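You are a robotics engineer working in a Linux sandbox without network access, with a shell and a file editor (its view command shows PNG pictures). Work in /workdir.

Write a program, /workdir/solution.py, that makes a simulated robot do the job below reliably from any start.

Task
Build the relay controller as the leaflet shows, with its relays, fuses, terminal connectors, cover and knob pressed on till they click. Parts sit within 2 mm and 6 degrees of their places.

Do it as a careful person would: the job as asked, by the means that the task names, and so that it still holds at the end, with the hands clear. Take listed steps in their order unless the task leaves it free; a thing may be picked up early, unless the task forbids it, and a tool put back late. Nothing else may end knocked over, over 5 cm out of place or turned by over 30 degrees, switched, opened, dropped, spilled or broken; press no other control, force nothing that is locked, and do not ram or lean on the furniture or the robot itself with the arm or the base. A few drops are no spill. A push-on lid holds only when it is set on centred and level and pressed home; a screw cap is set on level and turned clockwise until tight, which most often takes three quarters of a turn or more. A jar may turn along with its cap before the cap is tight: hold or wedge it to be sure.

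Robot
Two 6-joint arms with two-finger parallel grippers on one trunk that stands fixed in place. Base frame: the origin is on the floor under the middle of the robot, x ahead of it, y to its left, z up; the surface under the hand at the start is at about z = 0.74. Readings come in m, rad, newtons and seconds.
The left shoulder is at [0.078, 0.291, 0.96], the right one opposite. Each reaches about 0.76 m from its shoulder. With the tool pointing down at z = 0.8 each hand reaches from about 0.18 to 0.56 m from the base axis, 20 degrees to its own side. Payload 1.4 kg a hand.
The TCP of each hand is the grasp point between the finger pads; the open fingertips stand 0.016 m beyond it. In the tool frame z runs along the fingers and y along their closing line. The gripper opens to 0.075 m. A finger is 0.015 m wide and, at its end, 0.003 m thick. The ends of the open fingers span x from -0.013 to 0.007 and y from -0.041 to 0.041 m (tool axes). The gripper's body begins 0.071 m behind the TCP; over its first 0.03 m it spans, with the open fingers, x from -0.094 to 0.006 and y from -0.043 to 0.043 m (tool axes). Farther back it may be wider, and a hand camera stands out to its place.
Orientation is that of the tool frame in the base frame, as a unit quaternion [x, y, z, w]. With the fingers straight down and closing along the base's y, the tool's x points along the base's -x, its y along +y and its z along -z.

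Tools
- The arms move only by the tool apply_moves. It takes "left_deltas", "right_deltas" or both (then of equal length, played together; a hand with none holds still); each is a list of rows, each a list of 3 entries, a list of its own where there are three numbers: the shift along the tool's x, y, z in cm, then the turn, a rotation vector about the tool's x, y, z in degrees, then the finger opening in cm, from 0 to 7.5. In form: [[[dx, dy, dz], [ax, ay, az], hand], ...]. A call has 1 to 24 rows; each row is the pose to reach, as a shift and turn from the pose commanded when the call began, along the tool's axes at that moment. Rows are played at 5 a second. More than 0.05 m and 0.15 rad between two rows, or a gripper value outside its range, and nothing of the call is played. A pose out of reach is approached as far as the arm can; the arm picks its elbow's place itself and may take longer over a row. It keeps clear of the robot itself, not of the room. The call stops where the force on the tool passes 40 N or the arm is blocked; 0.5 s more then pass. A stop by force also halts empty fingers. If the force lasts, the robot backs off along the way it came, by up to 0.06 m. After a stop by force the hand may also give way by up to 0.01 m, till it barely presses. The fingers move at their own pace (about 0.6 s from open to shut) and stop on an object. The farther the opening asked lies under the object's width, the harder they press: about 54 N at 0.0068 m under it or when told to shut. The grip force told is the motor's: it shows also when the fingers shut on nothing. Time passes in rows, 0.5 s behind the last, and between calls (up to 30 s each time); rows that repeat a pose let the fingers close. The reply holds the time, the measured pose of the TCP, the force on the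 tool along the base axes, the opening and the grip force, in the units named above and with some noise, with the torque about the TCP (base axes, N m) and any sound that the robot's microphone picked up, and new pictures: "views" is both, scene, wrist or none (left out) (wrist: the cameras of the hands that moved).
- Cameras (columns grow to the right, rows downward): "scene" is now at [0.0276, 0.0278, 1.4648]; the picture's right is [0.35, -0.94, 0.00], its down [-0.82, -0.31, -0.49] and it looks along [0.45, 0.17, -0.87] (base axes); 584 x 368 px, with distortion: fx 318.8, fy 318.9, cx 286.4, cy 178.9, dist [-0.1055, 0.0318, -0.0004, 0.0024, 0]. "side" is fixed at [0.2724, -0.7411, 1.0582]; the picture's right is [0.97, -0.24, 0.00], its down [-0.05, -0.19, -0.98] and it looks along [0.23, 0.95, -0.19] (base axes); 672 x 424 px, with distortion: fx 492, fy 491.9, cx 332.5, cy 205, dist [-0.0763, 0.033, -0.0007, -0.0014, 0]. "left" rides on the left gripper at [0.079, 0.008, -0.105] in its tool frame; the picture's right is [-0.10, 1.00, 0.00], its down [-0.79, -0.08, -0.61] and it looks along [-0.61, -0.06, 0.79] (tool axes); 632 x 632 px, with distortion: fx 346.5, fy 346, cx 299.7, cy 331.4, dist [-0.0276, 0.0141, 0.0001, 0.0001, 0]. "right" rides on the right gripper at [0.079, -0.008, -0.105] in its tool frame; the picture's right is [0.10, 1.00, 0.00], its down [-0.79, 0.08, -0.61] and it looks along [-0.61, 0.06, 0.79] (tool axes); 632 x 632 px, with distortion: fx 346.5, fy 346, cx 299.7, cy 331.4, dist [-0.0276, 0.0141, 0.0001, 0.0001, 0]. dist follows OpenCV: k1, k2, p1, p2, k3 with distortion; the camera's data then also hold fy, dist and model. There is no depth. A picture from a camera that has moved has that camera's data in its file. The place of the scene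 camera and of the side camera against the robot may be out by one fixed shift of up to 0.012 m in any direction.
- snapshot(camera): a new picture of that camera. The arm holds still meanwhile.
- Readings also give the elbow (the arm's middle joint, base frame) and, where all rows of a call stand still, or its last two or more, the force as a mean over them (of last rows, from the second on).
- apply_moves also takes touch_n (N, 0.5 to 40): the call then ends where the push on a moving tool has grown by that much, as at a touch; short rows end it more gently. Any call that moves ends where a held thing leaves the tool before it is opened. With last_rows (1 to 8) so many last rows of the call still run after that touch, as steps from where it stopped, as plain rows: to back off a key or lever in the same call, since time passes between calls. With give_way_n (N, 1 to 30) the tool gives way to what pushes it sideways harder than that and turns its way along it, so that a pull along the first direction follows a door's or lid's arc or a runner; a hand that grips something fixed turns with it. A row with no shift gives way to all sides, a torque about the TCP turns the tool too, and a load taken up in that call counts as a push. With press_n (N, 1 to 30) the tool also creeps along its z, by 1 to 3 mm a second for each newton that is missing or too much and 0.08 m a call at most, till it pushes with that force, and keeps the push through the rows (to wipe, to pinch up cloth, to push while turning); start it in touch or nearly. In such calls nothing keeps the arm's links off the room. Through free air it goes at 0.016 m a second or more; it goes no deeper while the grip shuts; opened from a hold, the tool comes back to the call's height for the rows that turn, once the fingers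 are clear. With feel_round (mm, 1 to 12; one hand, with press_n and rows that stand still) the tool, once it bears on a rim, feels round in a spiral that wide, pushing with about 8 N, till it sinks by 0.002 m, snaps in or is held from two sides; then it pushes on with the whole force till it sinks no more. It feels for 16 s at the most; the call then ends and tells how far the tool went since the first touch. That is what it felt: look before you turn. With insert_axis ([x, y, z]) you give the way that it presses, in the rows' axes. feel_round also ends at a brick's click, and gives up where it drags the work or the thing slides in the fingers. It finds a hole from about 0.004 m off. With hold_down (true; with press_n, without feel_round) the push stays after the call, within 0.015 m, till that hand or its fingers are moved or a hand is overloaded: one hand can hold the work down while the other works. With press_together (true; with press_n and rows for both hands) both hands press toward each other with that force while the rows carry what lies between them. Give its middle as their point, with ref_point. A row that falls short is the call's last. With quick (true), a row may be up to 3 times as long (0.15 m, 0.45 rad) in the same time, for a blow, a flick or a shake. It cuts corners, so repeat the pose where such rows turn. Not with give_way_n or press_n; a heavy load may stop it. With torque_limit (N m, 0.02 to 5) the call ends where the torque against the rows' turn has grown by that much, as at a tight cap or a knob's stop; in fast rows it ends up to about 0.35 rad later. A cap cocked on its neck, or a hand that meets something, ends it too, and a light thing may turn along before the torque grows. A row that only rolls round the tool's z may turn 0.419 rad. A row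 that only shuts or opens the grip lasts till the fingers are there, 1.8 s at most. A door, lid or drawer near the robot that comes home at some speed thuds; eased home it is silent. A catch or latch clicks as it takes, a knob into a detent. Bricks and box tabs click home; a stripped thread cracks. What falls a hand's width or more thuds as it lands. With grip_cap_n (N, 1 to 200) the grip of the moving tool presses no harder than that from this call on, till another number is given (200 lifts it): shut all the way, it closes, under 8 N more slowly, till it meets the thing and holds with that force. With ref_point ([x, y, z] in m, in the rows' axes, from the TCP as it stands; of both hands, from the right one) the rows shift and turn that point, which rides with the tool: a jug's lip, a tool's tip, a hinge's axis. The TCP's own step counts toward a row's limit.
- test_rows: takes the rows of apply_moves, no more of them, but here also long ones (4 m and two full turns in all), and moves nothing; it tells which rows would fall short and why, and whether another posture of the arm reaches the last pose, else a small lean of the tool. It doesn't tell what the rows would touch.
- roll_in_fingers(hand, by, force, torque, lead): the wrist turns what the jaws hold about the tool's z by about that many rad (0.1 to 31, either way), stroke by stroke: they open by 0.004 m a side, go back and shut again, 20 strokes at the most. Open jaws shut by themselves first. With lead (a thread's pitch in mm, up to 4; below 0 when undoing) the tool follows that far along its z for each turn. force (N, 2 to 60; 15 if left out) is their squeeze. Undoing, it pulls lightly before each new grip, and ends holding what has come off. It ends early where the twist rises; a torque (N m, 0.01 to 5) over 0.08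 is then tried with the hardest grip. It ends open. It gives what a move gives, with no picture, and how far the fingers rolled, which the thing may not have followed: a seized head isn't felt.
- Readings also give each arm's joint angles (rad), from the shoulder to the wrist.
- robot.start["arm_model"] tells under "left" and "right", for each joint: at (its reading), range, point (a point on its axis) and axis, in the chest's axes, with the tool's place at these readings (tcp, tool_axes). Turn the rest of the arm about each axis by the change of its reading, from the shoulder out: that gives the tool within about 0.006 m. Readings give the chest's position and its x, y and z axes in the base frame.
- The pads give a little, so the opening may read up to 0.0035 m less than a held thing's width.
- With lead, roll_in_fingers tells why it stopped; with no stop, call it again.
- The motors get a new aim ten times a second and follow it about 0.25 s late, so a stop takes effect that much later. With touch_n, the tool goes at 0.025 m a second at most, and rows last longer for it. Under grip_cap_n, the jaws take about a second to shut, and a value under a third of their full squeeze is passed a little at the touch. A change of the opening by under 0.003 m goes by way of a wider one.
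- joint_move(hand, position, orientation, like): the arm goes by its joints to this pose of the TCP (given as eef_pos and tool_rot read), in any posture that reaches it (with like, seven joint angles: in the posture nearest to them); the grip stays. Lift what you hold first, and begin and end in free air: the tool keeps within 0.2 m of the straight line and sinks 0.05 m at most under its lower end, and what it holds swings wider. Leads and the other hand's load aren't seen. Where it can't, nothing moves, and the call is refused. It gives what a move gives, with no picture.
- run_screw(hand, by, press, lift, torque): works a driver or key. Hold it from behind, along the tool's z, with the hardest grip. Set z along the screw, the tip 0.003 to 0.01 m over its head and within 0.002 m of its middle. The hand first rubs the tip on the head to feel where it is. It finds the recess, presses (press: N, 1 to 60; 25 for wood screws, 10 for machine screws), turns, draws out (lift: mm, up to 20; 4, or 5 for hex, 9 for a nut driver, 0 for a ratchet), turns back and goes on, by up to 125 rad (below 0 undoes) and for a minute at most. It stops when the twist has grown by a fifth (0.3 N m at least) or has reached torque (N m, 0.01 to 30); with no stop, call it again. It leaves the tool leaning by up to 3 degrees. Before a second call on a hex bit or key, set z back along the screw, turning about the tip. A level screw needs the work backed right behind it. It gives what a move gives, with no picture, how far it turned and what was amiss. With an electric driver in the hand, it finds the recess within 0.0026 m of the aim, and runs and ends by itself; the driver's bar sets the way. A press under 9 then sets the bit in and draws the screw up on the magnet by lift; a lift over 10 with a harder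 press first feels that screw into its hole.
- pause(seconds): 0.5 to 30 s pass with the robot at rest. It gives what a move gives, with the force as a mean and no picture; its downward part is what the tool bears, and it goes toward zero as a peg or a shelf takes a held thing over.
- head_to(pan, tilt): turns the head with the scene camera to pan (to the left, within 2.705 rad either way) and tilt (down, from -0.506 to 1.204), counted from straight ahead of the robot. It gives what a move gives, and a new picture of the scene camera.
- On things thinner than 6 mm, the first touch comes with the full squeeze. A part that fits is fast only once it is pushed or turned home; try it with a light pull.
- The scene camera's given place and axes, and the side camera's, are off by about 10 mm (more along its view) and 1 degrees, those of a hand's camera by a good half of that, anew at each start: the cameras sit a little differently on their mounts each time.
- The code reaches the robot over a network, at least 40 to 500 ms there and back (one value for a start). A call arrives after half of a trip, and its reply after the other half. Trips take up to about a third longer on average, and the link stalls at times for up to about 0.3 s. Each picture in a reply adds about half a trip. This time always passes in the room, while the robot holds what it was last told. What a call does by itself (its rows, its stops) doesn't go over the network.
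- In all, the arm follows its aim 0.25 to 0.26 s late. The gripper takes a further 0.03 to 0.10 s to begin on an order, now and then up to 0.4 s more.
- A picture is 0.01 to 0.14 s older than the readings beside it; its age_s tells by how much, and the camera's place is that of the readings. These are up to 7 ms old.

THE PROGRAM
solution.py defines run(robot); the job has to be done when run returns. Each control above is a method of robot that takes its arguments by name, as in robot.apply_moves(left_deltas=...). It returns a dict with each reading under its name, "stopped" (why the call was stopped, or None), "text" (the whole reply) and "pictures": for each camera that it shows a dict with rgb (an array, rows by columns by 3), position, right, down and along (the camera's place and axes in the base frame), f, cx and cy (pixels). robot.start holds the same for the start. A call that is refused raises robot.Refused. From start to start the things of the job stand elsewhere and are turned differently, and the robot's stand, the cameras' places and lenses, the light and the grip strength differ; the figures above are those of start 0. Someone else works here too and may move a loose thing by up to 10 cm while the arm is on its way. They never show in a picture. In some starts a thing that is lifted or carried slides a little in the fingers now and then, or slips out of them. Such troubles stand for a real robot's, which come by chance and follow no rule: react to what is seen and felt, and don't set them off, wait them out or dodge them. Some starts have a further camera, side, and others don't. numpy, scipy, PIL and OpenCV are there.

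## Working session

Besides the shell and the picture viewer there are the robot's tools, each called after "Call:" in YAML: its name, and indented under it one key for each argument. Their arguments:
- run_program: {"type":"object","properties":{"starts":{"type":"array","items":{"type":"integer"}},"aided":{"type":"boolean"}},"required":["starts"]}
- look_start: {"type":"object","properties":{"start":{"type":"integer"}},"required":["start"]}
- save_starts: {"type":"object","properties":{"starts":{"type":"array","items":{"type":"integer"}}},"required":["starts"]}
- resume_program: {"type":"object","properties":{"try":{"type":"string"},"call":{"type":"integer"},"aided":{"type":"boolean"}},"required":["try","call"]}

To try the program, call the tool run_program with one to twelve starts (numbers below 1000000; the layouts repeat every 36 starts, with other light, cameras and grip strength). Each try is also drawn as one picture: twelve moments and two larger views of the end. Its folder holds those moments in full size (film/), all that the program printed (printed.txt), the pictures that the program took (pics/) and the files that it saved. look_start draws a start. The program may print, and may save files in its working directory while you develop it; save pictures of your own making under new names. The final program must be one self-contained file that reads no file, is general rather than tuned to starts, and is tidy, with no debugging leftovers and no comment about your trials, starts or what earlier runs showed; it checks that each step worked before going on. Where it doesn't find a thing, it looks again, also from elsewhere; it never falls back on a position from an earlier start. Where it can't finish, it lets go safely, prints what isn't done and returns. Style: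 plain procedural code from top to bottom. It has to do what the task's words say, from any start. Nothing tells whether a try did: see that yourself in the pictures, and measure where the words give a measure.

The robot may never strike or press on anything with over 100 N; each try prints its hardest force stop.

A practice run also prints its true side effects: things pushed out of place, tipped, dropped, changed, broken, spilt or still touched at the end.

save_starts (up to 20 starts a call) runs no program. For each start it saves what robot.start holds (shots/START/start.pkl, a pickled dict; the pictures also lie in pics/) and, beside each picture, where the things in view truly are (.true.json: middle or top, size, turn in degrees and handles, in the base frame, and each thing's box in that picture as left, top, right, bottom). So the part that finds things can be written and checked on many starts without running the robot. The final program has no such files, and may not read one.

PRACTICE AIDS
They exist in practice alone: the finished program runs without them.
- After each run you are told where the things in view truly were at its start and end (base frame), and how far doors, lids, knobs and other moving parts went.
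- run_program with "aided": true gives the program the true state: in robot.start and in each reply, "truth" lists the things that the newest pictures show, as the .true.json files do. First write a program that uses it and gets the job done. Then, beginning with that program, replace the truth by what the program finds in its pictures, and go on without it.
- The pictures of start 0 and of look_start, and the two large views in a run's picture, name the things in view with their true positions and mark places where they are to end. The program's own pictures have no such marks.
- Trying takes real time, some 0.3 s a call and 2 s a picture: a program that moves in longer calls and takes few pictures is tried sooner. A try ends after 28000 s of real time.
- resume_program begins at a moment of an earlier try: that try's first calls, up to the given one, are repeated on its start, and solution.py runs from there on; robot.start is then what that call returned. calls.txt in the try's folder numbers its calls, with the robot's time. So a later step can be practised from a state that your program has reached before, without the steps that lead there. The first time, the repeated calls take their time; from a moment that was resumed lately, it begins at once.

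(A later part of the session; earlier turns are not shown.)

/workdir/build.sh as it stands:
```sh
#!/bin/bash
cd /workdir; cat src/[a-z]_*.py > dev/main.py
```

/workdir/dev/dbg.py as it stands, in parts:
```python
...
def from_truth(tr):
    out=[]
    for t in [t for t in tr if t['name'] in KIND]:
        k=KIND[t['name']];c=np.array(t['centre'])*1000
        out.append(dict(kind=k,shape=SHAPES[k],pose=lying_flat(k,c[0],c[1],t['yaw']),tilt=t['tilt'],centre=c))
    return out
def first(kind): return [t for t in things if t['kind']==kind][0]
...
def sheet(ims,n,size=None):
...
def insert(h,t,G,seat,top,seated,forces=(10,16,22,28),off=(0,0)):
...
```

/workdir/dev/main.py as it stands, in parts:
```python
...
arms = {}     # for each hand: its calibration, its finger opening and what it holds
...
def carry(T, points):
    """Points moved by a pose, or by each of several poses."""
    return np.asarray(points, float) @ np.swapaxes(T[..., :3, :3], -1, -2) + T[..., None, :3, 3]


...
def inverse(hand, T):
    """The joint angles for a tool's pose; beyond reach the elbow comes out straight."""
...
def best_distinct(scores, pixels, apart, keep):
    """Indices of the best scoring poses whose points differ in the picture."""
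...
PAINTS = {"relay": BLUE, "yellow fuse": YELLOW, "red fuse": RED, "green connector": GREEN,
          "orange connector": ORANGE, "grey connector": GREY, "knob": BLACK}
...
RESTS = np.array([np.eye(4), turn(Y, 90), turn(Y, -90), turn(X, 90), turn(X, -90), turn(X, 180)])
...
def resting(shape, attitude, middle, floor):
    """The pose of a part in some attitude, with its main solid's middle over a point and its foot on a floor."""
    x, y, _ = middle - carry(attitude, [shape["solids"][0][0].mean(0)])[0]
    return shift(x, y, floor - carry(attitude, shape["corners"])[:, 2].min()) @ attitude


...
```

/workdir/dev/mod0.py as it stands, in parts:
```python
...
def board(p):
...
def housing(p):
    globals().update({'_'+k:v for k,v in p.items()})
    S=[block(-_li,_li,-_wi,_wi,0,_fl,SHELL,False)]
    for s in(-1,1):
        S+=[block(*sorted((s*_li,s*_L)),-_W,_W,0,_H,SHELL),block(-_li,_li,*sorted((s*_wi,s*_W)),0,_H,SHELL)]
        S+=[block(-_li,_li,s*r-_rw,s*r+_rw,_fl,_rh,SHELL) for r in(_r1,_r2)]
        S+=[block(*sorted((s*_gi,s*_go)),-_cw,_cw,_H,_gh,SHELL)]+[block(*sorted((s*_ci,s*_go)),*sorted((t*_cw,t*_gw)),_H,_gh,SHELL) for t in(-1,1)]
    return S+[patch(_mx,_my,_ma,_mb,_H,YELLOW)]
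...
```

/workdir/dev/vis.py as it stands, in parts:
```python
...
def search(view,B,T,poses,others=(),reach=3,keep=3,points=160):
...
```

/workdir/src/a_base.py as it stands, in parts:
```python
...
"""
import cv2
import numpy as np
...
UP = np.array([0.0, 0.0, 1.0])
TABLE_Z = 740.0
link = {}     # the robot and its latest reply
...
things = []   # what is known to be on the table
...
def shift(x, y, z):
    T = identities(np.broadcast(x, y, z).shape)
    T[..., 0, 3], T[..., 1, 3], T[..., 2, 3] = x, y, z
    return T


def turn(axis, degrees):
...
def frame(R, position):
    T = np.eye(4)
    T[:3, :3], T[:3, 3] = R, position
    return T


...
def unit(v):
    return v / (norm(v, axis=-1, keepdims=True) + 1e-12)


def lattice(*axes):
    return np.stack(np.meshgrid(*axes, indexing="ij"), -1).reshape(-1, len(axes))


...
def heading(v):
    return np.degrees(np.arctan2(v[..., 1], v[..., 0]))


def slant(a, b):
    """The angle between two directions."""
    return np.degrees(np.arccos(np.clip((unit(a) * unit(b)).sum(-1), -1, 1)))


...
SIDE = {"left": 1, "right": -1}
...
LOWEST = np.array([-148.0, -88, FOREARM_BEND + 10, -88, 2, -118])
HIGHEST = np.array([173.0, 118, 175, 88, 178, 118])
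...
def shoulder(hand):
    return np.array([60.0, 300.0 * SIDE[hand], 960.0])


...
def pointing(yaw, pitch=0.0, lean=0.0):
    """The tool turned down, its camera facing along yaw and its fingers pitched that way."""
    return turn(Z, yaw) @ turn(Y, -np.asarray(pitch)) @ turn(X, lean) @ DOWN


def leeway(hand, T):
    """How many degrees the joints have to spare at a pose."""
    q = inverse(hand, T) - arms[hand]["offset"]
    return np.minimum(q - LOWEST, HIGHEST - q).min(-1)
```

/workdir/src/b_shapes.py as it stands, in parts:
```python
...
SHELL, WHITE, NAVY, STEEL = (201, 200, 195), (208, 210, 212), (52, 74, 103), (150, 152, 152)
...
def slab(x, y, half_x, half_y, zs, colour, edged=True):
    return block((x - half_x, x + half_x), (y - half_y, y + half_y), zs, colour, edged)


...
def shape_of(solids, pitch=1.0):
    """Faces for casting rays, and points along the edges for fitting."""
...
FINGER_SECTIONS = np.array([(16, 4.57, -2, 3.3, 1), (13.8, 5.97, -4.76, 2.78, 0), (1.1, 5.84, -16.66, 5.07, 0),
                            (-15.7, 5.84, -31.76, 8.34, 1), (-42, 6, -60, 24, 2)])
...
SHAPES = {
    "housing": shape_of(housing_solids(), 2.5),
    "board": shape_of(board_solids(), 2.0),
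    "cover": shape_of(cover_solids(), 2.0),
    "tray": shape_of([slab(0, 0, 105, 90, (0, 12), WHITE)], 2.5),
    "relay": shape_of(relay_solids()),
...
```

```bash
cd /workdir; ls -d runs/029*; tail -qn1 runs/029*/printed.txt; python - <<'E'
import sys;sys.path.insert(0,'dev')
from dbg import *
ims=[]
for d in sorted(glob.glob('runs/029*')):
    ims+=[p['rgb'][:,:,::-1] for p,_ in pickle.load(open(d+'/survey.pkl','rb'))]
cv2.imwrite('v.png',sheet(ims,3))
import collections
R=sum([pickle.load(open(d+'/reach.pkl','rb')) for d in glob.glob('runs/029*')],[])
import re
print(collections.Counter(re.sub(r'[-\d.]+','#',x)[:230] for _,x in R).most_common(8))
E
```

```text
runs/029_start43
runs/029_start46
runs/029_start65
runs/029_start91
25.77841544151306 22:25:21
22.82455015182495 22:25:20
27.534108638763428 22:25:24
24.97700834274292 22:25:22
[('every row is in reach', 117), ("left hand would fall short: row # (row #: the arm would meet the robot's body; short by # m and # rad; no clear posture reaches the last pose from here)", 59), ("left hand would fall short: row # (row #: the arm would meet the robot's body; short by # m and # rad; no clear posture reaches the last pose from here; it does with the tool turned by [#, #, #] rad about the base axes)", 23), ('left hand would fall short: row # (row #: joint # at its end (# is at the shoulder); short by # m and # rad; another posture of the arm reaches the last pose)', 16), ('left hand would fall short: row # (row #: joint # at its end (# is at the shoulder); short by # m and # rad; no clear posture reaches the last pose from here)', 13), ('left hand would fall short: row # (row #: joint # at its end (# is at the shoulder); short by # m and # rad; no clear posture reaches the last pose from here; it does with the tool turned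 by [#, #, #] rad about the base axes)', 10), ("left hand would fall short: row # (row #: the arm would meet the robot's body; short by # m and # rad; another posture of the arm reaches the last pose)", 2)]
```

View /workdir/v.png

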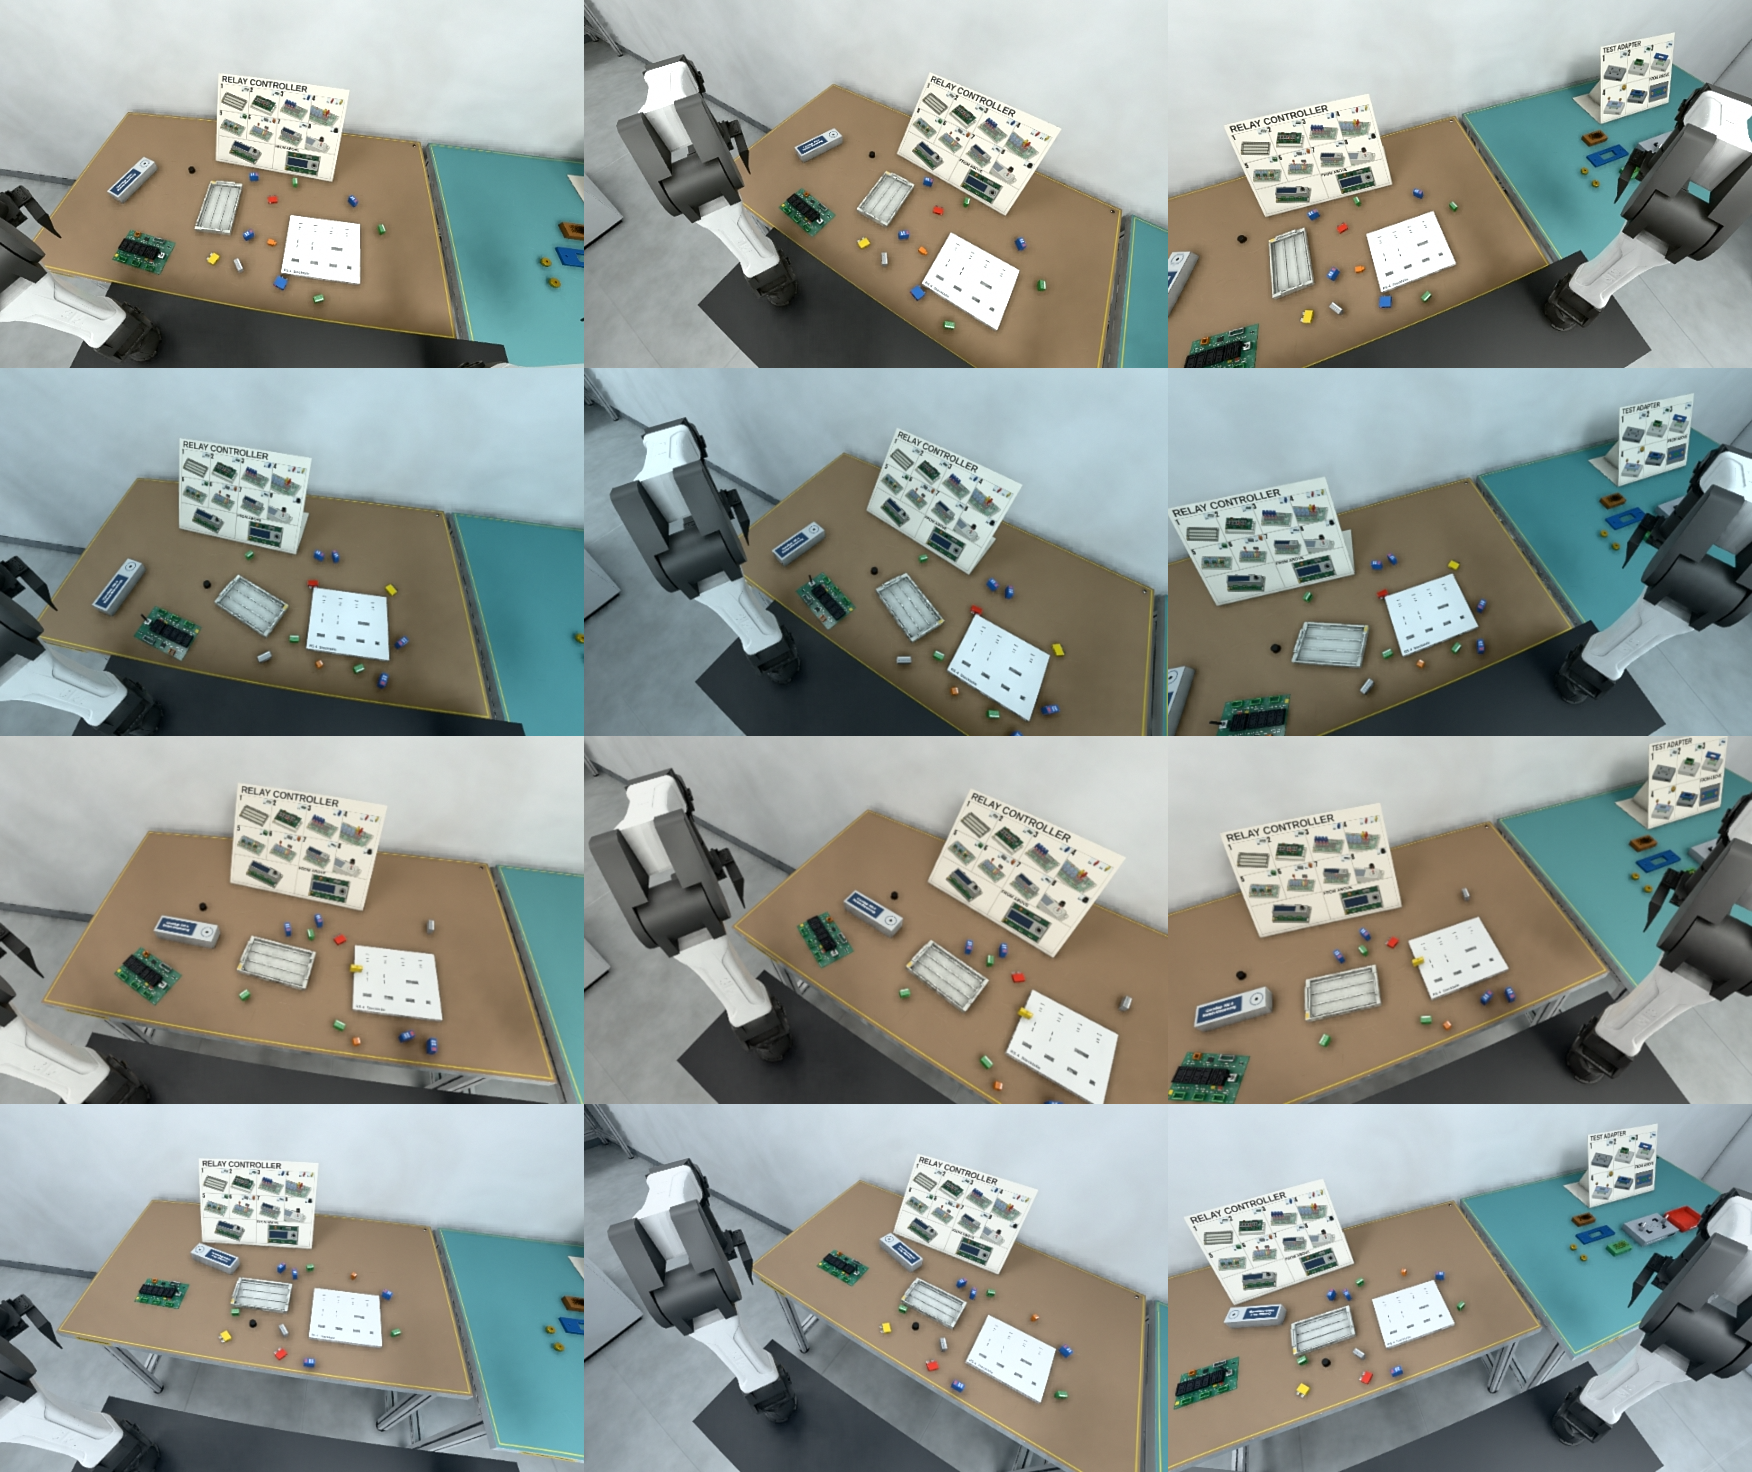

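```bash
cd /workdir; export OMP_NUM_THREADS=1 OPENBLAS_NUM_THREADS=1; python - <<'E'
import sys;sys.path.insert(0,'dev')
from dbg import *
R=sum([pickle.load(open(d+'/reach.pkl','rb')) for d in sorted(glob.glob('runs/029*'))],[])
arms['left']=dict(offset=np.zeros(6))
import re
pts=np.array([(0,0,16),(-94,43,-51),(-94,-43,-51),(6,65,-60),(6,-65,-60),(100,0,-113),(-44,0,-166),(-44,0,-240)])
rows=[]
for T,x in R:
    P=carry(T,pts);q=inverse('left',T)
    lab='ok' if 'every' in x else 'body' if 'body' in x else 'joint'
    m=re.search(r'short by ([\d.]+) m and ([\d.]+)',x)
    rows.append((P[:,0].min(),lab,P[P[:,0].argmin()],P[:,0].argmin(),q,m.groups() if m else '',re.search(r'joint (\d)',x).group(1) if lab=='joint' else '',re.search(r'row (\d)',x).group(1) if m else ''))
rows.sort(key=lambda r:r[0])
for r in rows:
    if r[1]=='ok' and r[0]<150 or r[1]=='body' and r[0]>110: print(r[1],r[2].round(),r[3],r[4].round(),r[5],r[7])
print([ (r[6],r[7],r[4].round().tolist()) for r in rows if r[1]=='joint'][:14])
E
```

```text
ok [ 87.  76. 947.] 5 [ 49.   6. 134.  40.  90.  63.]  
ok [109. 134. 958.] 5 [ 52.  12. 123.  45.  90.  26.]  
ok [110. 307. 870.] 5 [ -3. -12. 161.  11.  89.  -2.]  
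ok [112. 411. 885.] 5 [-25. -11. 155.  21.  77. -40.]  
body [112. 217. 917.] 3 [ 11. -35. 157.  58.  90. 112.] ('0.039', '0.332') 2
body [113. 176. 922.] 5 [ 54.  14. 131.  35.  90.  12.] ('0.026', '0.07') 2
ok [114. 194. 923.] 5 [ 47.  -8. 142.  26.  96.  16.]  
ok [114. 143. 880.] 5 [ 29.  12. 148.  19.  90.  51.]  
body [117. 420. 763.] 1 [-64.  32. 145.  37.  61.  36.] ('0.051', '0.489') 2
body [118. 308. 850.] 3 [ 32. -17. 166.  36. 137.  98.] ('0.033', '0.227') 2
body [118. 135. 861.] 4 [ 51.   6. 144.  30.  90.  -7.] ('0.053', '0.192') 2
ok [119. 431. 899.] 5 [-21. -18. 155.  32.  73. -58.]  
ok [119. -15. 942.] 5 [ 57.  31. 101.  48.  90.  56.]  
body [120.  40. 873.] 4 [ 62.  -4. 156. -19.  84.  -5.] ('0.042', '0.157') 2
body [120. -83. 842.] 5 [ 64.  39. 100.  35. 109.  76.] ('0.041', '0.035') 2
ok [121. 298. 899.] 5 [ -3. -16. 155.  21.  91.   2.]  
ok [121. -82. 953.] 5 [ 59.  25. 107.  48.  90.  92.]  
body [125. 279. 873.] 3 [ -9. -17. 160.  37.  90.  74.] ('0.035', '0.244') 2
body [125. 363. 902.] 1 [-13. -29. 156.  53.  90.  95.] ('0.017', '0.175') 2
ok [125. -11. 905.] 5 [ 52.  25. 120.  35.  90.  75.]  
ok [126.   9. 932.] 5 [ 56.  31. 103.  46.  90.  49.]  
body [126. 325. 825.] 3 [-36.   1. 163.  16.  90.  65.] ('0.056', '0.419') 2
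body [127.  39. 829.] 4 [67. 59. 86. 77. 98. -8.] ('0.068', '0.314') 2
body [128.  43. 814.] 4 [ 60.  16. 160. -42.  83.  -7.] ('0.106', '0.419') 2
ok [130. 414. 916.] 5 [-12.   1. 149.  31.  90. -42.]  
body [130. 489. 969.] 7 [-57.  17. 152.  34.  53.  54.] ('0.028', '0.384') 2
body [130. 105. 851.] 5 [ 46.  15. 139.  12. 105.  45.] ('0.009', '0.017') 2
ok [131. 305. 886.] 5 [ 21.   9. 150.  21.  90. -12.]  
body [133.   8. 854.] 4 [ 64.  29. 113.  38.  90.  -1.] ('0.05', '0.157') 2
body [133. -61. 851.] 4 [ 70.  44.  87.  49.  90. -13.] ('0.063', '0.192') 2
body [135. 284. 845.] 4 [  9.  -4. 159.  25.  90. -49.] ('0.031', '0.14') 2
ok [135. 192. 946.] 5 [ 46.  10. 129.  41.  90.   8.]  
body [136. 301. 768.] 2 [ 28.  18. 171.  -2. 133. -81.] ('0.033', '0.332') 2
body [138. 288. 822.] 3 [ -1.   4. 161.  15.  90.  61.] ('0.036', '0.175') 2
body [138.  41. 851.] 4 [65. 56. 86. 80. 98. -9.] ('0.045', '0.227') 2
body [138. 256. 933.] 5 [-23.  -7. 151.  37.  90.  30.] ('0.011', '0.052') 2
body [139. 480. 822.] 3 [-45.  47. 117.  59.  93.  -3.] ('0.069', '0.279') 2
body [139.  88. 855.] 5 [ 65.   6. 142. -13. 102.  11.] ('0.005', '0.017') 2
body [140. 115. 889.] 2 [ 48.  -6. 144.  41.  90. -58.] ('0.013', '0.122') 2
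body [140. 178. 893.] 5 [ 56.   5. 138.  17.  90.   1.] ('0.01', '0.035') 2
body [141.   9. 808.] 4 [ 60.  26. 139. -23.  60. -32.] ('0.103', '0.454') 2
body [141. 189. 854.] 2 [ 28. -11. 158.  32.  90. -75.] ('0.024', '0.209') 2
ok [142.  10. 870.] 5 [ 51.  17. 129.  33. 110.  87.]  
body [143. -82. 804.] 5 [ 70.  38. 104.  14. 132.  56.] ('0.088', '0.157') 2
body [144. 417. 816.] 0 [ -9.  26. 138.  52. 117. -32.] ('0.053', '0.209') 2
body [ 144. -121.  837.] 4 [71. 58. 65. 57. 90. -6.] ('0.073', '0.209') 2
body [145. 331. 818.] 4 [  -5.    1.  162.   22.   70. -102.] ('0.044', '0.332') 2
body [145.  70. 892.] 2 [ 39.   8. 155.  -3.  47. -62.] ('0.056', '0.349') 2
body [147. 284. 888.] 4 [ 20.  23. 138.  55. 114. -29.] ('0.028', '0.192') 2
ok [150.   7. 912.] 4 [ 61.  23. 107.  50.  90.  -0.]  
body [151. 153. 837.] 5 [ 40. -10. 157.  13. 133.  61.] ('0.015', '0.087') 2
body [153. 161. 861.] 4 [ 48.  10. 139.  31.  90. -36.] ('0.015', '0.087') 2
body [154. 398. 854.] 1 [-11.   1. 157.  25. 110. 100.] ('0.022', '0.209') 2
body [154. 334. 844.] 4 [ -6.  33. 137.  44. 117. -34.] ('0.048', '0.192') 2
body [155. 254. 760.] 0 [-10.  42. 133.  46.  74.  17.] ('0.047', '0.175') 2
body [157. 416. 840.] 1 [-31.   1. 153.  26.  90.  89.] ('0.016', '0.175') 2
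body [160. 185. 789.] 0 [ 17.  38. 125.  55.  69.  24.] ('0.024', '0.07') 2
body [162. 228. 845.] 5 [ 21. -19. 165.  -8. 112.  22.] ('0.007', '0.035') 2
body [162. 265. 890.] 3 [-28.  10. 152.  36.  51.  62.] ('0.004', '0.035') 2
body [168. 244. 864.] 4 [ 20.  33. 129.  58. 106. -18.] ('0.018', '0.105') 2
body [171. 229. 826.] 0 [ -1.  29. 129.  62.  72.  21.] ('0.023', '0.105') 2
body [173. 253. 811.] 0 [  2.  35. 124.  63.  79.  12.] ('0.012', '0.035') 2
body [176. -92. 779.] 5 [ 65.  44.  98.  29. 136.  77.] ('0.049', '0.105') 2
[('6', '2', [99.0, 12.0, 149.0, 39.0, 129.0, -60.0]), ('6', '2', [90.0, 16.0, 145.0, 10.0, 132.0, -104.0]), ('6', '2', [82.0, 33.0, 111.0, 44.0, 132.0, -79.0]), ('6', '2', [72.0, 15.0, 141.0, 24.0, 90.0, -92.0]), ('6', '2', [79.0, 32.0, 95.0, 53.0, 90.0, -91.0]), ('6', '2', [78.0, 42.0, 97.0, 41.0, 90.0, -61.0]), ('6', '2', [64.0, -5.0, 145.0, 40.0, 90.0, -92.0]), ('6', '2', [75.0, 35.0, 98.0, 47.0, 90.0, -63.0]), ('6', '2', [66.0, -3.0, 137.0, 46.0, 90.0, -112.0]), ('6', '2', [76.0, 31.0, 100.0, 48.0, 90.0, -114.0]), ('6', '2', [77.0, 34.0, 110.0, 60.0, 127.0, -54.0]), ('6', '2', [71.0, 37.0, 94.0, 43.0, 71.0, -73.0]), ('6', '2', [48.0, -18.0, 149.0, 49.0, 90.0, -89.0]), ('6', '2', [78.0, 43.0, 94.0, 71.0, 124.0, -46.0])]
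```

```bash
cd /workdir; export OMP_NUM_THREADS=1 OPENBLAS_NUM_THREADS=1; python - <<'E'
import sys;sys.path.insert(0,'dev')
from dbg import *
from scipy.optimize import differential_evolution as de
R=sum([pickle.load(open(d+'/reach.pkl','rb')) for d in sorted(glob.glob('runs/029*'))],[])
R=[(T,'body' in x) for T,x in R if 'joint' not in x]
T=np.array([r[0] for r in R]);y=np.array([r[1] for r in R]);q=inverse('left',T)
def margin(p):
    a,b,x1,z1,r1,x2,z2,r2,w=p;out=[]
    for c,r in(((x1,0,z1),r1),((x2,0,z2),r2)):
        P=carry(T,[c])[:,0];d=np.c_[P[:,0]-a,P[:,2]-b,abs(P[:,1])-w];out.append(norm(np.maximum(d,0),axis=1)+np.minimum(d.max(1),0)-r)
    return np.min(out,0)
f=lambda p:np.log1p(np.exp(np.clip(margin(p)*(2*y-1)/4,-30,30))).sum()
r=de(f,[(0,220),(600,1100),(-80,50),(-60,20),(0,100),(-80,80),(-240,-40),(0,120),(100,700)],seed=1,maxiter=300,tol=1e-3);print(r.fun,r.x);m=margin(r.x)
for i in np.nonzero((m<0)!=y)[0]: print(y[i],round(m[i]),T[i,:3,3],q[i].round())
for c in [(0,0,0),(-22,0,-40),(-44,0,-60),(-44,0,-100),(-44,0,-166)]:
    P=carry(T,[c])[:,0];print(c,'body max x',np.sort(P[y,0])[-5:],'ok min x',np.sort(P[~y,0])[:5])
E
```

```text
15.384784517932887 [ 129.9  949.1  -32.3  -22.7   93.9   52.8 -210.7   26.5  376.9]
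False -4 [222.4 343.6 843.9] [-29. -12. 147.  44.  90.  67.]
False -7 [217.  110.7 853. ] [ 56.   9. 125.  46.  90. -35.]
True 3 [230.6 236.  842. ] [-28.  10. 152.  36.  51.  62.]
True 2 [241.4 355.9 789.4] [-31.   1. 153.  26.  90.  89.]
False -9 [183.7  99.9 834.1] [ 49.   6. 134.  40.  90.  63.]
True 6 [216.7  70.3 821.4] [ 56.   5. 138.  17.  90.   1.]
(0, 0, 0) body max x [263.  281.9 293.7 310.7 321.3] ok min x [183.7 199.4 205.4 206.8 209.6]
(-22, 0, -40) body max x [269.6 270.  279.4 296.6 307.6] ok min x [205.1 216.6 219.2 219.2 220.2]
(-44, 0, -60) body max x [269.9 279.8 283.9 297.  308. ] ok min x [210.3 216.3 218.2 226.4 226.6]
(-44, 0, -100) body max x [268.3 268.3 270.2 279.9 281.5] ok min x [210.3 216.3 218.2 226.4 226.6]
(-44, 0, -166) body max x [286.3 291.5 307.7 312.  325.3] ok min x [210.3 210.7 215.2 216.3 218.2]
```

```bash
cd /workdir; export OMP_NUM_THREADS=1 OPENBLAS_NUM_THREADS=1; python - <<'E'
import re
p='src/a_base.py';s=open(p).read()
s=s[:s.index('def leeway')]+'''def leeway(hand, T):
    """How many degrees the joints have to spare at a pose; less where the hand comes near the trunk."""
    q = inverse(hand, T) - arms[hand]["offset"]
    beyond = np.abs(carry(T, [(-32, 0, -23), (53, 0, -211)])) - (130, 380, 950)
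    from_trunk = (norm(np.maximum(beyond, 0), axis=-1) - (93, 27)).min(-1)
    return np.minimum(np.minimum(q - LOWEST, HIGHEST - q).min(-1), from_trunk / 2)
'''
open(p,'w').write(s)
p='src/b_shapes.py';s=open(p).read()
s=s.replace('slab(0, 0, 105, 90, (0, 12), WHITE)','slab(0, 0, 105, 90, (0, 13), WHITE)')
open(p,'w').write(s)
E
cat > src/g_room.py <<'E'


# ---------------------------------------------------------------- room for the hand

MAP_SIZE, MAP_CENTRE = (1100, 1700), np.array([100, 800])
MARGINS, MARGIN_COSTS = np.array([0, 1, 3, 6, 10]), np.array([np.inf, 20, 6, 2, 0])
GRIPPER_BODY = [((-96, -80), (-46, 46), (-70, -51)), ((-96, 9), (-66, 66), (-103, -69)),
                ((-84, -4), (-40, 40), (-206, -103)), ((9, 76), (-16, 16), (-135, -108)),
                ((76, 101), (-26, 26), (-130, -101))]


def stamp(heights, points, value):
    cv2.fillConvexPoly(heights, cv2.convexHull(np.round((points[:, :2] + MAP_CENTRE)[:, ::-1] * 8).astype(np.int32)), value, shift=3)


def relief(without=None):
    """How high things stand over the table, a pixel to the mm, grown by each of the margins."""
    heights = np.zeros(MAP_SIZE, np.uint8)
    solids = [carry(thing["pose"], solid[0]) for thing in things if thing is not without for solid in thing["shape"]["solids"]]
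    for corners in sorted(solids, key=lambda corners: corners[:, 2].max()):
        stamp(heights, corners, int(np.clip(corners[:, 2].max() - TABLE_Z + 0.5, 1, 245)))
    grown = [cv2.dilate(heights, cv2.getStructuringElement(cv2.MORPH_ELLIPSE, (2 * margin + 1,) * 2)) for margin in MARGINS[1:]]
    return np.array([layer + (layer > 0) * np.uint8(margin // 2) for layer, margin in zip(grown, MARGINS[1:])])


def cells(points):
    spots = np.clip(points[..., :2] + np.float32(MAP_CENTRE + 0.5), 0, np.float32(MAP_SIZE) - 1).astype(np.int32)
    return spots[..., 0] * MAP_SIZE[1] + spots[..., 1]


def room(layers, poses, points):
    """For each pose, the index of the widest margin by which points that ride with it clear the table and all things."""
    grades = []
    for batch in np.array_split(poses.astype(np.float32), 1 + len(poses) // 300):
        spots = carry(batch, points)
        heights, places = spots[..., 2] - TABLE_Z, cells(spots)
        grades.append(sum((heights > layer.take(places)).all(1).astype(int) for layer in layers))
    return np.concatenate(grades)


@cache
def gripper_points(width):
    """Points on the outside of the gripper, holding something this wide and slightly opened."""
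    points = []
    for side, slackness, z in lattice([-1, 1], [0, 4], np.r_[16, 13.8, np.arange(11, -16, -3), np.arange(-20, -43, -5.5)]):
        front, back, thick = (np.interp(-z, -FINGER_SECTIONS[:, 0], FINGER_SECTIONS[:, k]) for k in (1, 2, 3))
        inner = width / 2 + slackness
        section = np.linspace((front, inner + thick), (back, inner), 3 + int((front - back) / 14))
        points += [(x, side * y, z) for x, y in [(front, inner), *section]]
    for box in GRIPPER_BODY:
        filled = lattice(*[np.linspace(low, high, 2 + int((high - low) / 20)) for low, high in box])
        points += list(filled[((filled == filled.min(0)) | (filled == filled.max(0))).sum(1) > (box[2][0] < -200)])
    return np.array(points, np.float32)


def footprint(shape, rest, border):
    """Points just over the table, under a thing in some attitude and for a border around it, in the thing's frame."""
    corners = carry(rest, shape["corners"])
    low, high = corners.min(0), corners.max(0)
    across = [np.linspace(a - border, b + border, 3 + int((b - a + 2 * border) / 13)) for a, b in zip(low[:2], high[:2])]
    return carry(inv(rest), lattice(*across, [low[2] + 0.5]))


def on_table(points, border):
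    return (points[..., :2] @ link["table"][:, :2].T + link["table"][:, 2] < -border).all((-1, -2))
E
cat > src/h_plan.py <<'E'


# ---------------------------------------------------------------- planning

BUILDER = "left"   # the hand that fits the parts; the other one only brings them within its reach
MOVE_COST = 30
HANDLES = {"housing": ((-40, -16.5, 4), (40, 16.5, 8.9)), "board": ((-25, -17.2, 0), (25, 17.2, 10.7))}
DEPTHS = {"housing": [4.4], "board": [8], "cover": [13], "relay": [9], "knob": [11], "fuse": [14], "connector": [11, 6.5]}
FUSE_PITCH = -43


def family(kind):
    return kind.split()[-1]


def rest_of(pose):
    """The one of the plain attitudes that a pose is nearest to."""
    return RESTS[(RESTS[:, 2, :3] @ pose[2, :3]).argmax()]


def grips_at_rest(kind, rest):
    """Ways to grip a thing that lies in some attitude: tool pose in its frame, width, cost, and whether fit to insert."""
    upright, sort, shape = rest[2, 2] > 0.5, family(kind), SHAPES[kind]
    large, grips = sort in ("housing", "board", "cover"), []
    handle = lattice(*np.transpose(HANDLES[kind])) if kind in HANDLES else shape["solids"][0][0]
    for yaw in range(0, 360, 180 if large else 30 if sort == "knob" and upright else 90):
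        attitude = turn(Z, yaw) @ rest
        endwise = abs(attitude[1, 2]) > 0.5
        box = carry(attitude, shape["corners"] if endwise else handle)
        (x, y, _), (half, width, height) = (box.min(0) + box.max(0)) / 2, np.ptp(box, axis=0) * (0.5, 1, 1)
        depths = DEPTHS[sort] if upright else [min(height - 1, 12)]
        pitches = [0, 10, 20, -12] + [32, 45] * (sort != "board") + [FUSE_PITCH] * (upright and not large)
        for depth, pitch, lean, along in lattice(depths, pitches, [0, -14, 14], [0, -35, 35] if large else [0]):
            share = np.clip(pitch / 43, -1, 1)
            tip = (x + along + share * min(5, half - 3.2) - 2 * (1 - abs(share)), y, box[:, 2].max() - depth + 2.5 * abs(share))
            cost = 25 * endwise + 4 * (depth < depths[0]) + 1.5 * abs(lean) + abs(along) / 4
            inserts = upright and not lean and not along and (abs(pitch) <= 20 if large else pitch in (0, FUSE_PITCH * (sort == "fuse")))
            if not lean or (depth > 8 and pitch in (0, 20, 32)):
                grips.append((inv(attitude) @ shift(*tip) @ pointing(0, pitch, lean) @ shift(-1.3, 0, -16), round(width), cost,
                              kind == "housing" or (inserts and (width > 20 or sort not in ("relay", "fuse")))))
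    return grips


def efforts(hand, layers, poses, grips, widths):
    """How awkward it is for a hand to hold a thing at each pose in each grip, and the room that it has there."""
    tools = poses[:, None] @ grips
    cost, grades = np.full(tools.shape[:2], np.inf), np.zeros(tools.shape[:2], int)
    steep = tools[..., 2, 2] < -0.63
    spare = np.zeros(steep.shape)
    spare[steep] = np.minimum(leeway(hand, tools[steep]), leeway(hand, shift(0, 0, 25) @ tools[steep]))
    for width in np.unique(widths):
        chosen = (spare > 0.5) & (widths == width)
        if chosen.any():
            grades[chosen] = room(layers, tools[chosen], gripper_points(width))
            cost[chosen] = MARGIN_COSTS[grades[chosen]] + 60 / (spare[chosen] + 1) + slant(tools[chosen][:, :3, 2], -UP) / 6
    return cost, grades


def standing(shape, attitudes, spots):
    """The poses of a thing on the table in each attitude over each spot."""
    bases = np.array([resting(shape, attitude, np.zeros(3), TABLE_Z) for attitude in attitudes])
    return (shift(spots[:, 0], spots[:, 1], 0)[:, None] @ bases).reshape(-1, 4, 4)


def staging_poses(thing, layers, rests):
    """Free places on the table at which a thing may be set down to be gripped anew."""
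    spots = lattice(np.arange(235, 500, 12), np.arange(-230, 620, 12)).astype(float)
    free = cv2.distanceTransform((layers[0] == 0).astype(np.uint8), cv2.DIST_L2, 3).take(cells(spots))
    free = np.minimum(free, 90) * on_table(spots[:, None], 45)
    spots = spots[best_distinct(free - norm(spots - (330, 120), axis=1) / 40, spots[:, None], 50, 26)]
    poses = []
    for rest in rests:
        placed, foot = standing(thing["shape"], turn(Z, np.arange(0, 360, 30)) @ rest, spots), footprint(thing["shape"], rest, 6)
        poses.append(placed[(room(layers, placed, foot) == len(layers)) & on_table(carry(placed, foot), 10)])
    return np.concatenate(poses)


def plan(thing, goals, goal_costs):
    """The first move on the cheapest way to bring a thing to one of the goal poses, or None."""
    layers, rest = relief(thing), rest_of(thing["pose"])
    rests = [RESTS[0]] if rest[2, 2] > 0.5 else [RESTS[0], rest] if rest[2, 2] > -0.5 else RESTS[[0, 1, 5]]
    grips, widths, costs, inserts = map(np.array, zip(*[grip for each in rests for grip in grips_at_rest(thing["kind"], each)]))
    for staged in (False, True):
        poses = np.concatenate([goals, [thing["pose"]]] + ([staging_poses(thing, layers, rests)] if staged else []))
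        cost, grades = map(np.array, zip(*[efforts(hand, layers, poses, grips, widths) for hand in SIDE]))
        cost[:, :len(goals)] += np.where(inserts & (np.array(list(SIDE)) == BUILDER)[:, None, None], 0, np.inf)
        left_to_do = np.r_[goal_costs, np.full(len(poses) - len(goals), np.inf)]
        for _ in range(4):
            onward = cost + left_to_do[:, None] + costs
            onward[:, len(goals)] = np.inf
            total = cost + onward.min(1, keepdims=True) + MOVE_COST
            left_to_do[len(goals):] = total.min((0, 2))[len(goals):]
        if left_to_do[len(goals)] < 2 * MOVE_COST + np.min(goal_costs):
            break
    if not np.isfinite(left_to_do[len(goals)]):
        return None
    hand, grip = np.unravel_index(total[:, len(goals)].argmin(), (len(SIDE), len(grips)))
    target = onward[hand, :, grip].argmin()
    return dict(hand=list(SIDE)[hand], grip=grips[grip], width=widths[grip], target=poses[target], cost=left_to_do[len(goals)],
                goal=target if target < len(goals) else None, margins=MARGINS[grades[hand, [len(goals), target], grip]])


def site_costs(housing, sites):
    """How ill each pose of the housing suits the work to be done on it."""
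    layers, out = relief(housing), sites[:, :2, 3] - shoulder(BUILDER)[:2]
    cost = ((norm(out, axis=1) - 375) / 18) ** 2 + (np.einsum("ni,ni->n", unit(out), sites[:, :2, 0]) / 0.17) ** 2
    for border, weight in ((2, np.inf), (15, 12), (30, 5), (45, 3)):
        foot = footprint(housing["shape"], RESTS[0], border)
        cost[(room(layers, sites, foot) < len(layers)) | ~on_table(carry(sites, foot), 10 - border)] += weight
    tilted = np.array([shift(x, 0, 27) @ pointing(180, FUSE_PITCH) @ shift(0, 0, -16) for x in (20, 37)])
    upright = shift(*lattice([-60, 60], [-41, 41], [42]).T)[:, None] @ pointing(np.array([0, 180]))
    for grips in (tilted, upright.reshape(-1, 4, 4)):
        chosen = np.isfinite(cost)
        cost[chosen] += 2 * efforts(BUILDER, layers, sites[chosen], grips, np.full(len(grips), 29))[0].max(1, initial=0)
    return cost


def best_sites(housing):
    """The poses for the housing that suit the work best, and their costs."""
    radius, bearing, yaw = lattice(np.arange(320, 461, 14), np.arange(-50, 51, 2.5), [-105, -90, -75, 75, 90, 105]).T
    sites = shift(*shoulder(BUILDER)[:2], TABLE_Z) @ turn(Z, bearing) @ shift(radius, 0, 0) @ turn(Z, yaw)
    cost = site_costs(housing, sites)
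    chosen = best_distinct(-cost, carry(sites, [(-90, 0, 0), (90, 0, 0)]), 30, 12)
    return sites[chosen], cost[chosen]
E
cat > src/i_unit.py <<'E'


# ---------------------------------------------------------------- the controller as the leaflet shows it

def seat_at(x, y, z, *yaws):
    """The poses that a part may take in the housing, from its place on the board."""
    return shift(x, y, PCB_TOP + z) @ turn(Z, np.array(yaws or [0]))


PCB_TOP = 10.6
STEPS = [
    [("board", seat_at(0, 0, 0))],
    [("relay", seat_at(x, 0, 1)) for x in (-66, -45, -24, -3)],
    [("yellow fuse", seat_at(20, 0, 1, 0, 180)), ("red fuse", seat_at(37, 0, 1, 0, 180))],
    [("green connector", seat_at(x, -41, 0.7)) for x in (-46, 0, 46)],
    [("grey connector", seat_at(30, 41, 0.7, 180)), ("orange connector", seat_at(-46, 41, 0.7, 180))],
    [("cover", seat_at(0, 0, 5.4))],
    [("knob", seat_at(63, 0, 43, 0, 15))],
]


def joined(shape, part, pose):
    """A shape with a part's shape added to it."""
    return shape_of(shape["solids"] + [(carry(pose, corners), colour, edged) for corners, colour, edged in part["solids"]], 2.2)
E
sed -i 's/^import cv2$/from functools import cache\n\nimport cv2/' src/a_base.py; ./build.sh
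cat > tools/plantest.py <<'E'
import sys;sys.path.insert(0,'/workdir/dev')
from dbg import *
import lay
def world(s,rng):
    things.clear();tr=lay.things(s)
    for h in SIDE: arms[h]=dict(offset=np.zeros(6))
    for t in from_truth(tr):
        k=t['kind'];sh=t['shape']
        if t['tilt']>30:
            hgt=2*(t['centre'][2]-740);ext=sh['high']-sh['low']
            rest=RESTS[rng.integers(1,3) if abs(hgt-ext[0])<abs(hgt-ext[1])+.5 or 'fuse' in k else rng.integers(3,5)]
            t['pose']=resting(sh,turn(Z,heading(t['pose'][:2,0])+90*rng.integers(4))@rest,t['centre'],740)
        elif k in PAINTS: t['pose'][2,3]=max(740,t['centre'][2]-sh['high'][2]/2-.6)
        things.append(t)
    far=max(t['centre'][0] for t in things);lf=[t for t in tr if t['name']=='leaflet']
    c=np.array(lf[0]['centre'])*1000 if lf else np.array([far+140,200,0]);things.append(dict(kind='leaflet',shape=shape_of([slab(0,0,45,175,(0,260),WHITE)],50),pose=shift(c[0],c[1],740)))
    ty=first('tray')['centre'];link['table']=ConvexHull(lattice([ty[0]-220,ty[0]+500],[ty[1]-270,ty[1]+850])).equations
def trial(s,verbose=False):
    rng=np.random.default_rng(s);world(s,rng);t0=time.time();log=[];moves=0
    def bring(t,goals,gc):
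        nonlocal moves
        tag=''
        for i in range(5):
            p=plan(t,goals,gc)
            if p is None: log.append(f"FAIL {t['kind']} at {t['pose'][:2,3].round()} z{t['pose'][2,2]:.0f} after '{tag}'");return False
            T=t['pose']@p['grip'];tag+=f"{p['hand'][0]}{slant(T[:3,2],-UP):.0f}"+('L' if abs(T[2,1])>.1 else '')+('' if p['margins'].min()>=3 else '!')+(f"[{p['cost']:.0f}]" if i==0 and p['cost']>150 else '');t['pose']=p['target'];moves+=1
            if p['goal'] is not None: log.append(t['kind'][:3]+':'+tag);return True
        log.append('LOOP '+t['kind'])
    H=first('housing');sites,c=best_sites(H);here=site_costs(H,H['pose'][None])[0];log.append(f'site {c[0]:.0f} {here:.0f}')
    if not np.isfinite(c[0]): return print(s,'NO SITE')
    if here>c[0]+20: bring(H,sites[np.isfinite(c)],c[np.isfinite(c)])
    for step in STEPS:
        for kind,seats in step:
            ts=[t for t in things if t['kind']==kind]
            if not ts: continue
            t=min(ts,key=lambda t:norm(t['pose'][:2,3]-H['pose'][:2,3]));bring(t,H['pose']@seats,np.zeros(len(seats)))
            things[:]=[x for x in things if x is not t];H['shape']=joined(H['shape'],t['shape'],seats[0])
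    print(s,moves,f'{time.time()-t0:.0f}s',' '.join(l for l in log if verbose or any(c in l for c in 'FL![') or 'site' in l),flush=True)
if __name__=='__main__':
    for s in sys.argv[1:]: trial(int(s),len(sys.argv)<4)
E
python tools/plantest.py 0 7
```

```text
Traceback (most recent call last):
  File "/workdir/tools/plantest.py", line 40, in <module>
    for s in sys.argv[1:]: trial(int(s),len(sys.argv)<4)
                           ~~~~~^^^^^^^^^^^^^^^^^^^^^^^^
  File "/workdir/tools/plantest.py", line 36, in trial
    t=min(ts,key=lambda t:norm(t['pose'][:2,3]-H['pose'][:2,3]));bring(t,H['pose']@seats,np.zeros(len(seats)))
                                                                 ~~~~~^^^^^^^^^^^^^^^^^^^^^^^^^^^^^^^^^^^^^^^^
  File "/workdir/tools/plantest.py", line 24, in bring
    p=plan(t,goals,gc)
  File "/workdir/dev/main.py", line 977, in plan
    grips, widths, costs, inserts = map(np.array, zip(*[grip for each in rests for grip in grips_at_rest(thing["kind"], each)]))
                                                                                           ~~~~~~~~~~~~~^^^^^^^^^^^^^^^^^^^^^
  File "/workdir/dev/main.py", line 927, in grips_at_rest
    pitches = [0, 10, 20, -12] + [32, 45] * (sort != "board") + [FUSE_PITCH] * (upright and not large)
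                                                                ~~~~~~~~~~~~~^~~~~~~~~~~~~~~~~~~~~~~~~
TypeError: can't multiply sequence by non-int of type 'numpy.bool'
```

```bash
cd /workdir; export OMP_NUM_THREADS=1 OPENBLAS_NUM_THREADS=1; sed -i 's/upright, sort, shape = rest\[2, 2\] > 0.5, family/upright, sort, shape = bool(rest[2, 2] > 0.5), family/' src/h_plan.py; ./build.sh; (python tools/plantest.py 0 7 & python tools/plantest.py 19 24; wait)
```

```text
19 16 4s site 41 inf hou:l0 boa:l0 rel:l45l0 rel:l0 rel:l45l0 rel:r32l0 yel:l47 red:l47 gre:l0 FAIL green connector at [706.  28.] z1 after '' gre:r0l0 gre:l0 FAIL orange connector at [ 691. -123.] z1 after '' FAIL cover at [694. 367.] z1 after '' kno:l0
0 0 7s site 53 inf FAIL housing at [635.  64.] z1 after '' FAIL board at [426. 338.] z1 after '' FAIL relay at [549. 192.] z1 after '' FAIL relay at [466. -38.] z1 after '' FAIL relay at [403.   7.] z1 after '' FAIL relay at [301. -60.] z1 after '' FAIL yellow fuse at [345. -62.] z0 after '' FAIL red fuse at [526.  51.] z0 after '' FAIL green connector at [472. 156.] z1 after '' FAIL green connector at [407. -41.] z1 after '' FAIL green connector at [345. 139.] z1 after '' FAIL grey connector at [349.  37.] z1 after '' FAIL orange connector at [611. -83.] z1 after '' FAIL cover at [725. 279.] z1 after '' FAIL knob at [594. 215.] z1 after ''
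24 22 5s site 27 inf hou:l0 boa:l0 rel:l0 rel:l0 rel:l0 rel:r32l0 yel:r0l47 red:l10l47 gre:l0 gre:r0l0 gre:r0l0 gre:r0l0 ora:r10l0 cov:l0 kno:l0
7 26 8s site 25 inf hou:l0 boa:l0 rel:l0 rel:l20l0 rel:r0!l47l0 rel:r10l0 yel:l0l47 red:l10l47 gre:l32l0 gre:l0 gre:r0l0 gre:l0 ora:l0l47l0 cov:l20 kno:l12l0
```

```bash
cd /workdir; export OMP_NUM_THREADS=1 OPENBLAS_NUM_THREADS=1; python - <<'E'
p='tools/plantest.py';s=open(p).read()
s=s.replace("if p is None: log.append(f\"FAIL {t['kind']} at {t['pose'][:2,3].round()} z{t['pose'][2,2]:.0f} after '{tag}'\");return False",
"""if p is None:
                gs=np.array([g[0] for g in grips_at_rest(t['kind'],rest_of(t['pose']))]);lw=max(leeway(h,t['pose']@gs).max() for h in SIDE)
                log.append(f"FAIL {t['kind']} at {t['pose'][:2,3].round()} z{t['pose'][2,2]:.0f} yaw{heading(t['pose'][:2,0]):.0f} lee{lw:.0f} '{tag}'");t['pose']=goals[0];return False""")
open(p,'w').write(s)
E
(python tools/plantest.py $(seq 0 2 35) > /tmp/a & python tools/plantest.py $(seq 1 2 35) > /tmp/b; wait); sort -n /tmp/a /tmp/b
```

```text
0 17 4s site 53 inf FAIL housing at [635.  64.] z1 yaw-89 lee-10 ''
1 20 3s site 32 inf
2 23 5s site 50 inf
3 22 5s site 24 inf red:l0l47!
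4 22 7s site 56 inf rel:l10[152]l47l0 red:l32[156]l47l0 FAIL green connector at [708. -29.] z1 yaw-45 lee-10 ''
5 22 5s site 31 33 red:l0[151]l47l0
6 25 7s site 30 46
7 26 9s site 25 inf rel:r0!l47l0
8 22 4s site 37 inf
9 20 4s site 27 inf red:r0l47!
10 21 4s site 25 32 red:l10[154]l47l0
11 24 6s site 37 inf
12 24 6s site 42 inf
13 22 6s site 26 inf
14 22 5s site 25 inf
15 NO SITE
16 23 6s site 35 inf
17 26 7s site 56 inf
18 22 6s site 35 37
19 16 4s site 41 inf FAIL green connector at [706.  28.] z1 yaw-70 lee-10 '' FAIL orange connector at [ 691. -123.] z1 yaw147 lee-10 '' FAIL cover at [694. 367.] z1 yaw73 lee-10 ''
20 NO SITE
21 NO SITE
22 21 6s site 31 inf FAIL red fuse at [324.   9.] z0 yaw54 lee51 ''
23 26 7s site 38 100 cov:l14Ll0
24 22 5s site 27 inf
25 23 5s site 31 inf red:r32[158]l47l0
26 23 5s site 35 inf
27 21 4s site 51 inf
28 26 6s site 22 inf
29 23 5s site 32 60 red:r20l47!
30 21 5s site 31 inf
31 20 5s site 26 32
32 23 4s site 42 inf cov:l14Ll0
33 22 6s site 53 inf FAIL relay at [701. -40.] z1 yaw-18 lee-10 '' yel:r0l47!
34 23 6s site 22 inf
35 23 6s site 25 inf yel:l0l47! gre:l0!
```

```bash
cd /workdir; export OMP_NUM_THREADS=1 OPENBLAS_NUM_THREADS=1; python - <<'E'
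import sys;sys.path.insert(0,'tools')
import lay,numpy as np,cv2,json,glob
ims=[]
for s,name in((22,'red'),(10,'red'),(31,'fuse'),(29,'yellow'),(33,'yellow'),(35,'yellow')):
    T=lay.things(s)
    for f in [t for t in T if name in t['name'] and 'fuse' in t['name'] and (s!=31 or t['centre'][2]>.745)]:
        print(s,f['name'],f['centre'],f['yaw'],f['tilt'],[(t['name'][:12],t['centre'],t['yaw']) for t in T if t is not f and np.linalg.norm(np.subtract(t['centre'],f['centre']))<(.17 if 'tray' in t['name'] else .06)])
        best=None
        for j in glob.glob(f'shots/{s}/pics/*.true.json'):
            for t in json.load(open(j))['things']:
                if t['centre']==f['centre']:
                    b=t['box'];a=(b[2]-b[0])*(b[3]-b[1])
                    if best is None or a>best[0]: best=(a,j,b)
        _,j,b=best;im=cv2.imread(j.replace('.true.json','.png'));c=((b[0]+b[2])/2,(b[1]+b[3])/2);r=int(max(b[2]-b[0],b[3]-b[1])*3)
        ims.append(cv2.resize(cv2.getRectSubPix(im,(r,r),c),(300,300),interpolation=cv2.INTER_CUBIC))
cv2.imwrite('v.png',np.hstack(ims))
E
```

```text
22 red blade fuse [0.313, -0.006, 0.744] -36.0 90 [('white parts ', [0.421, -0.095, 0.746], -90.0)]Traceback (most recent call last):
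  File "<stdin>", line 12, in <module>
KeyError: 'box'
```

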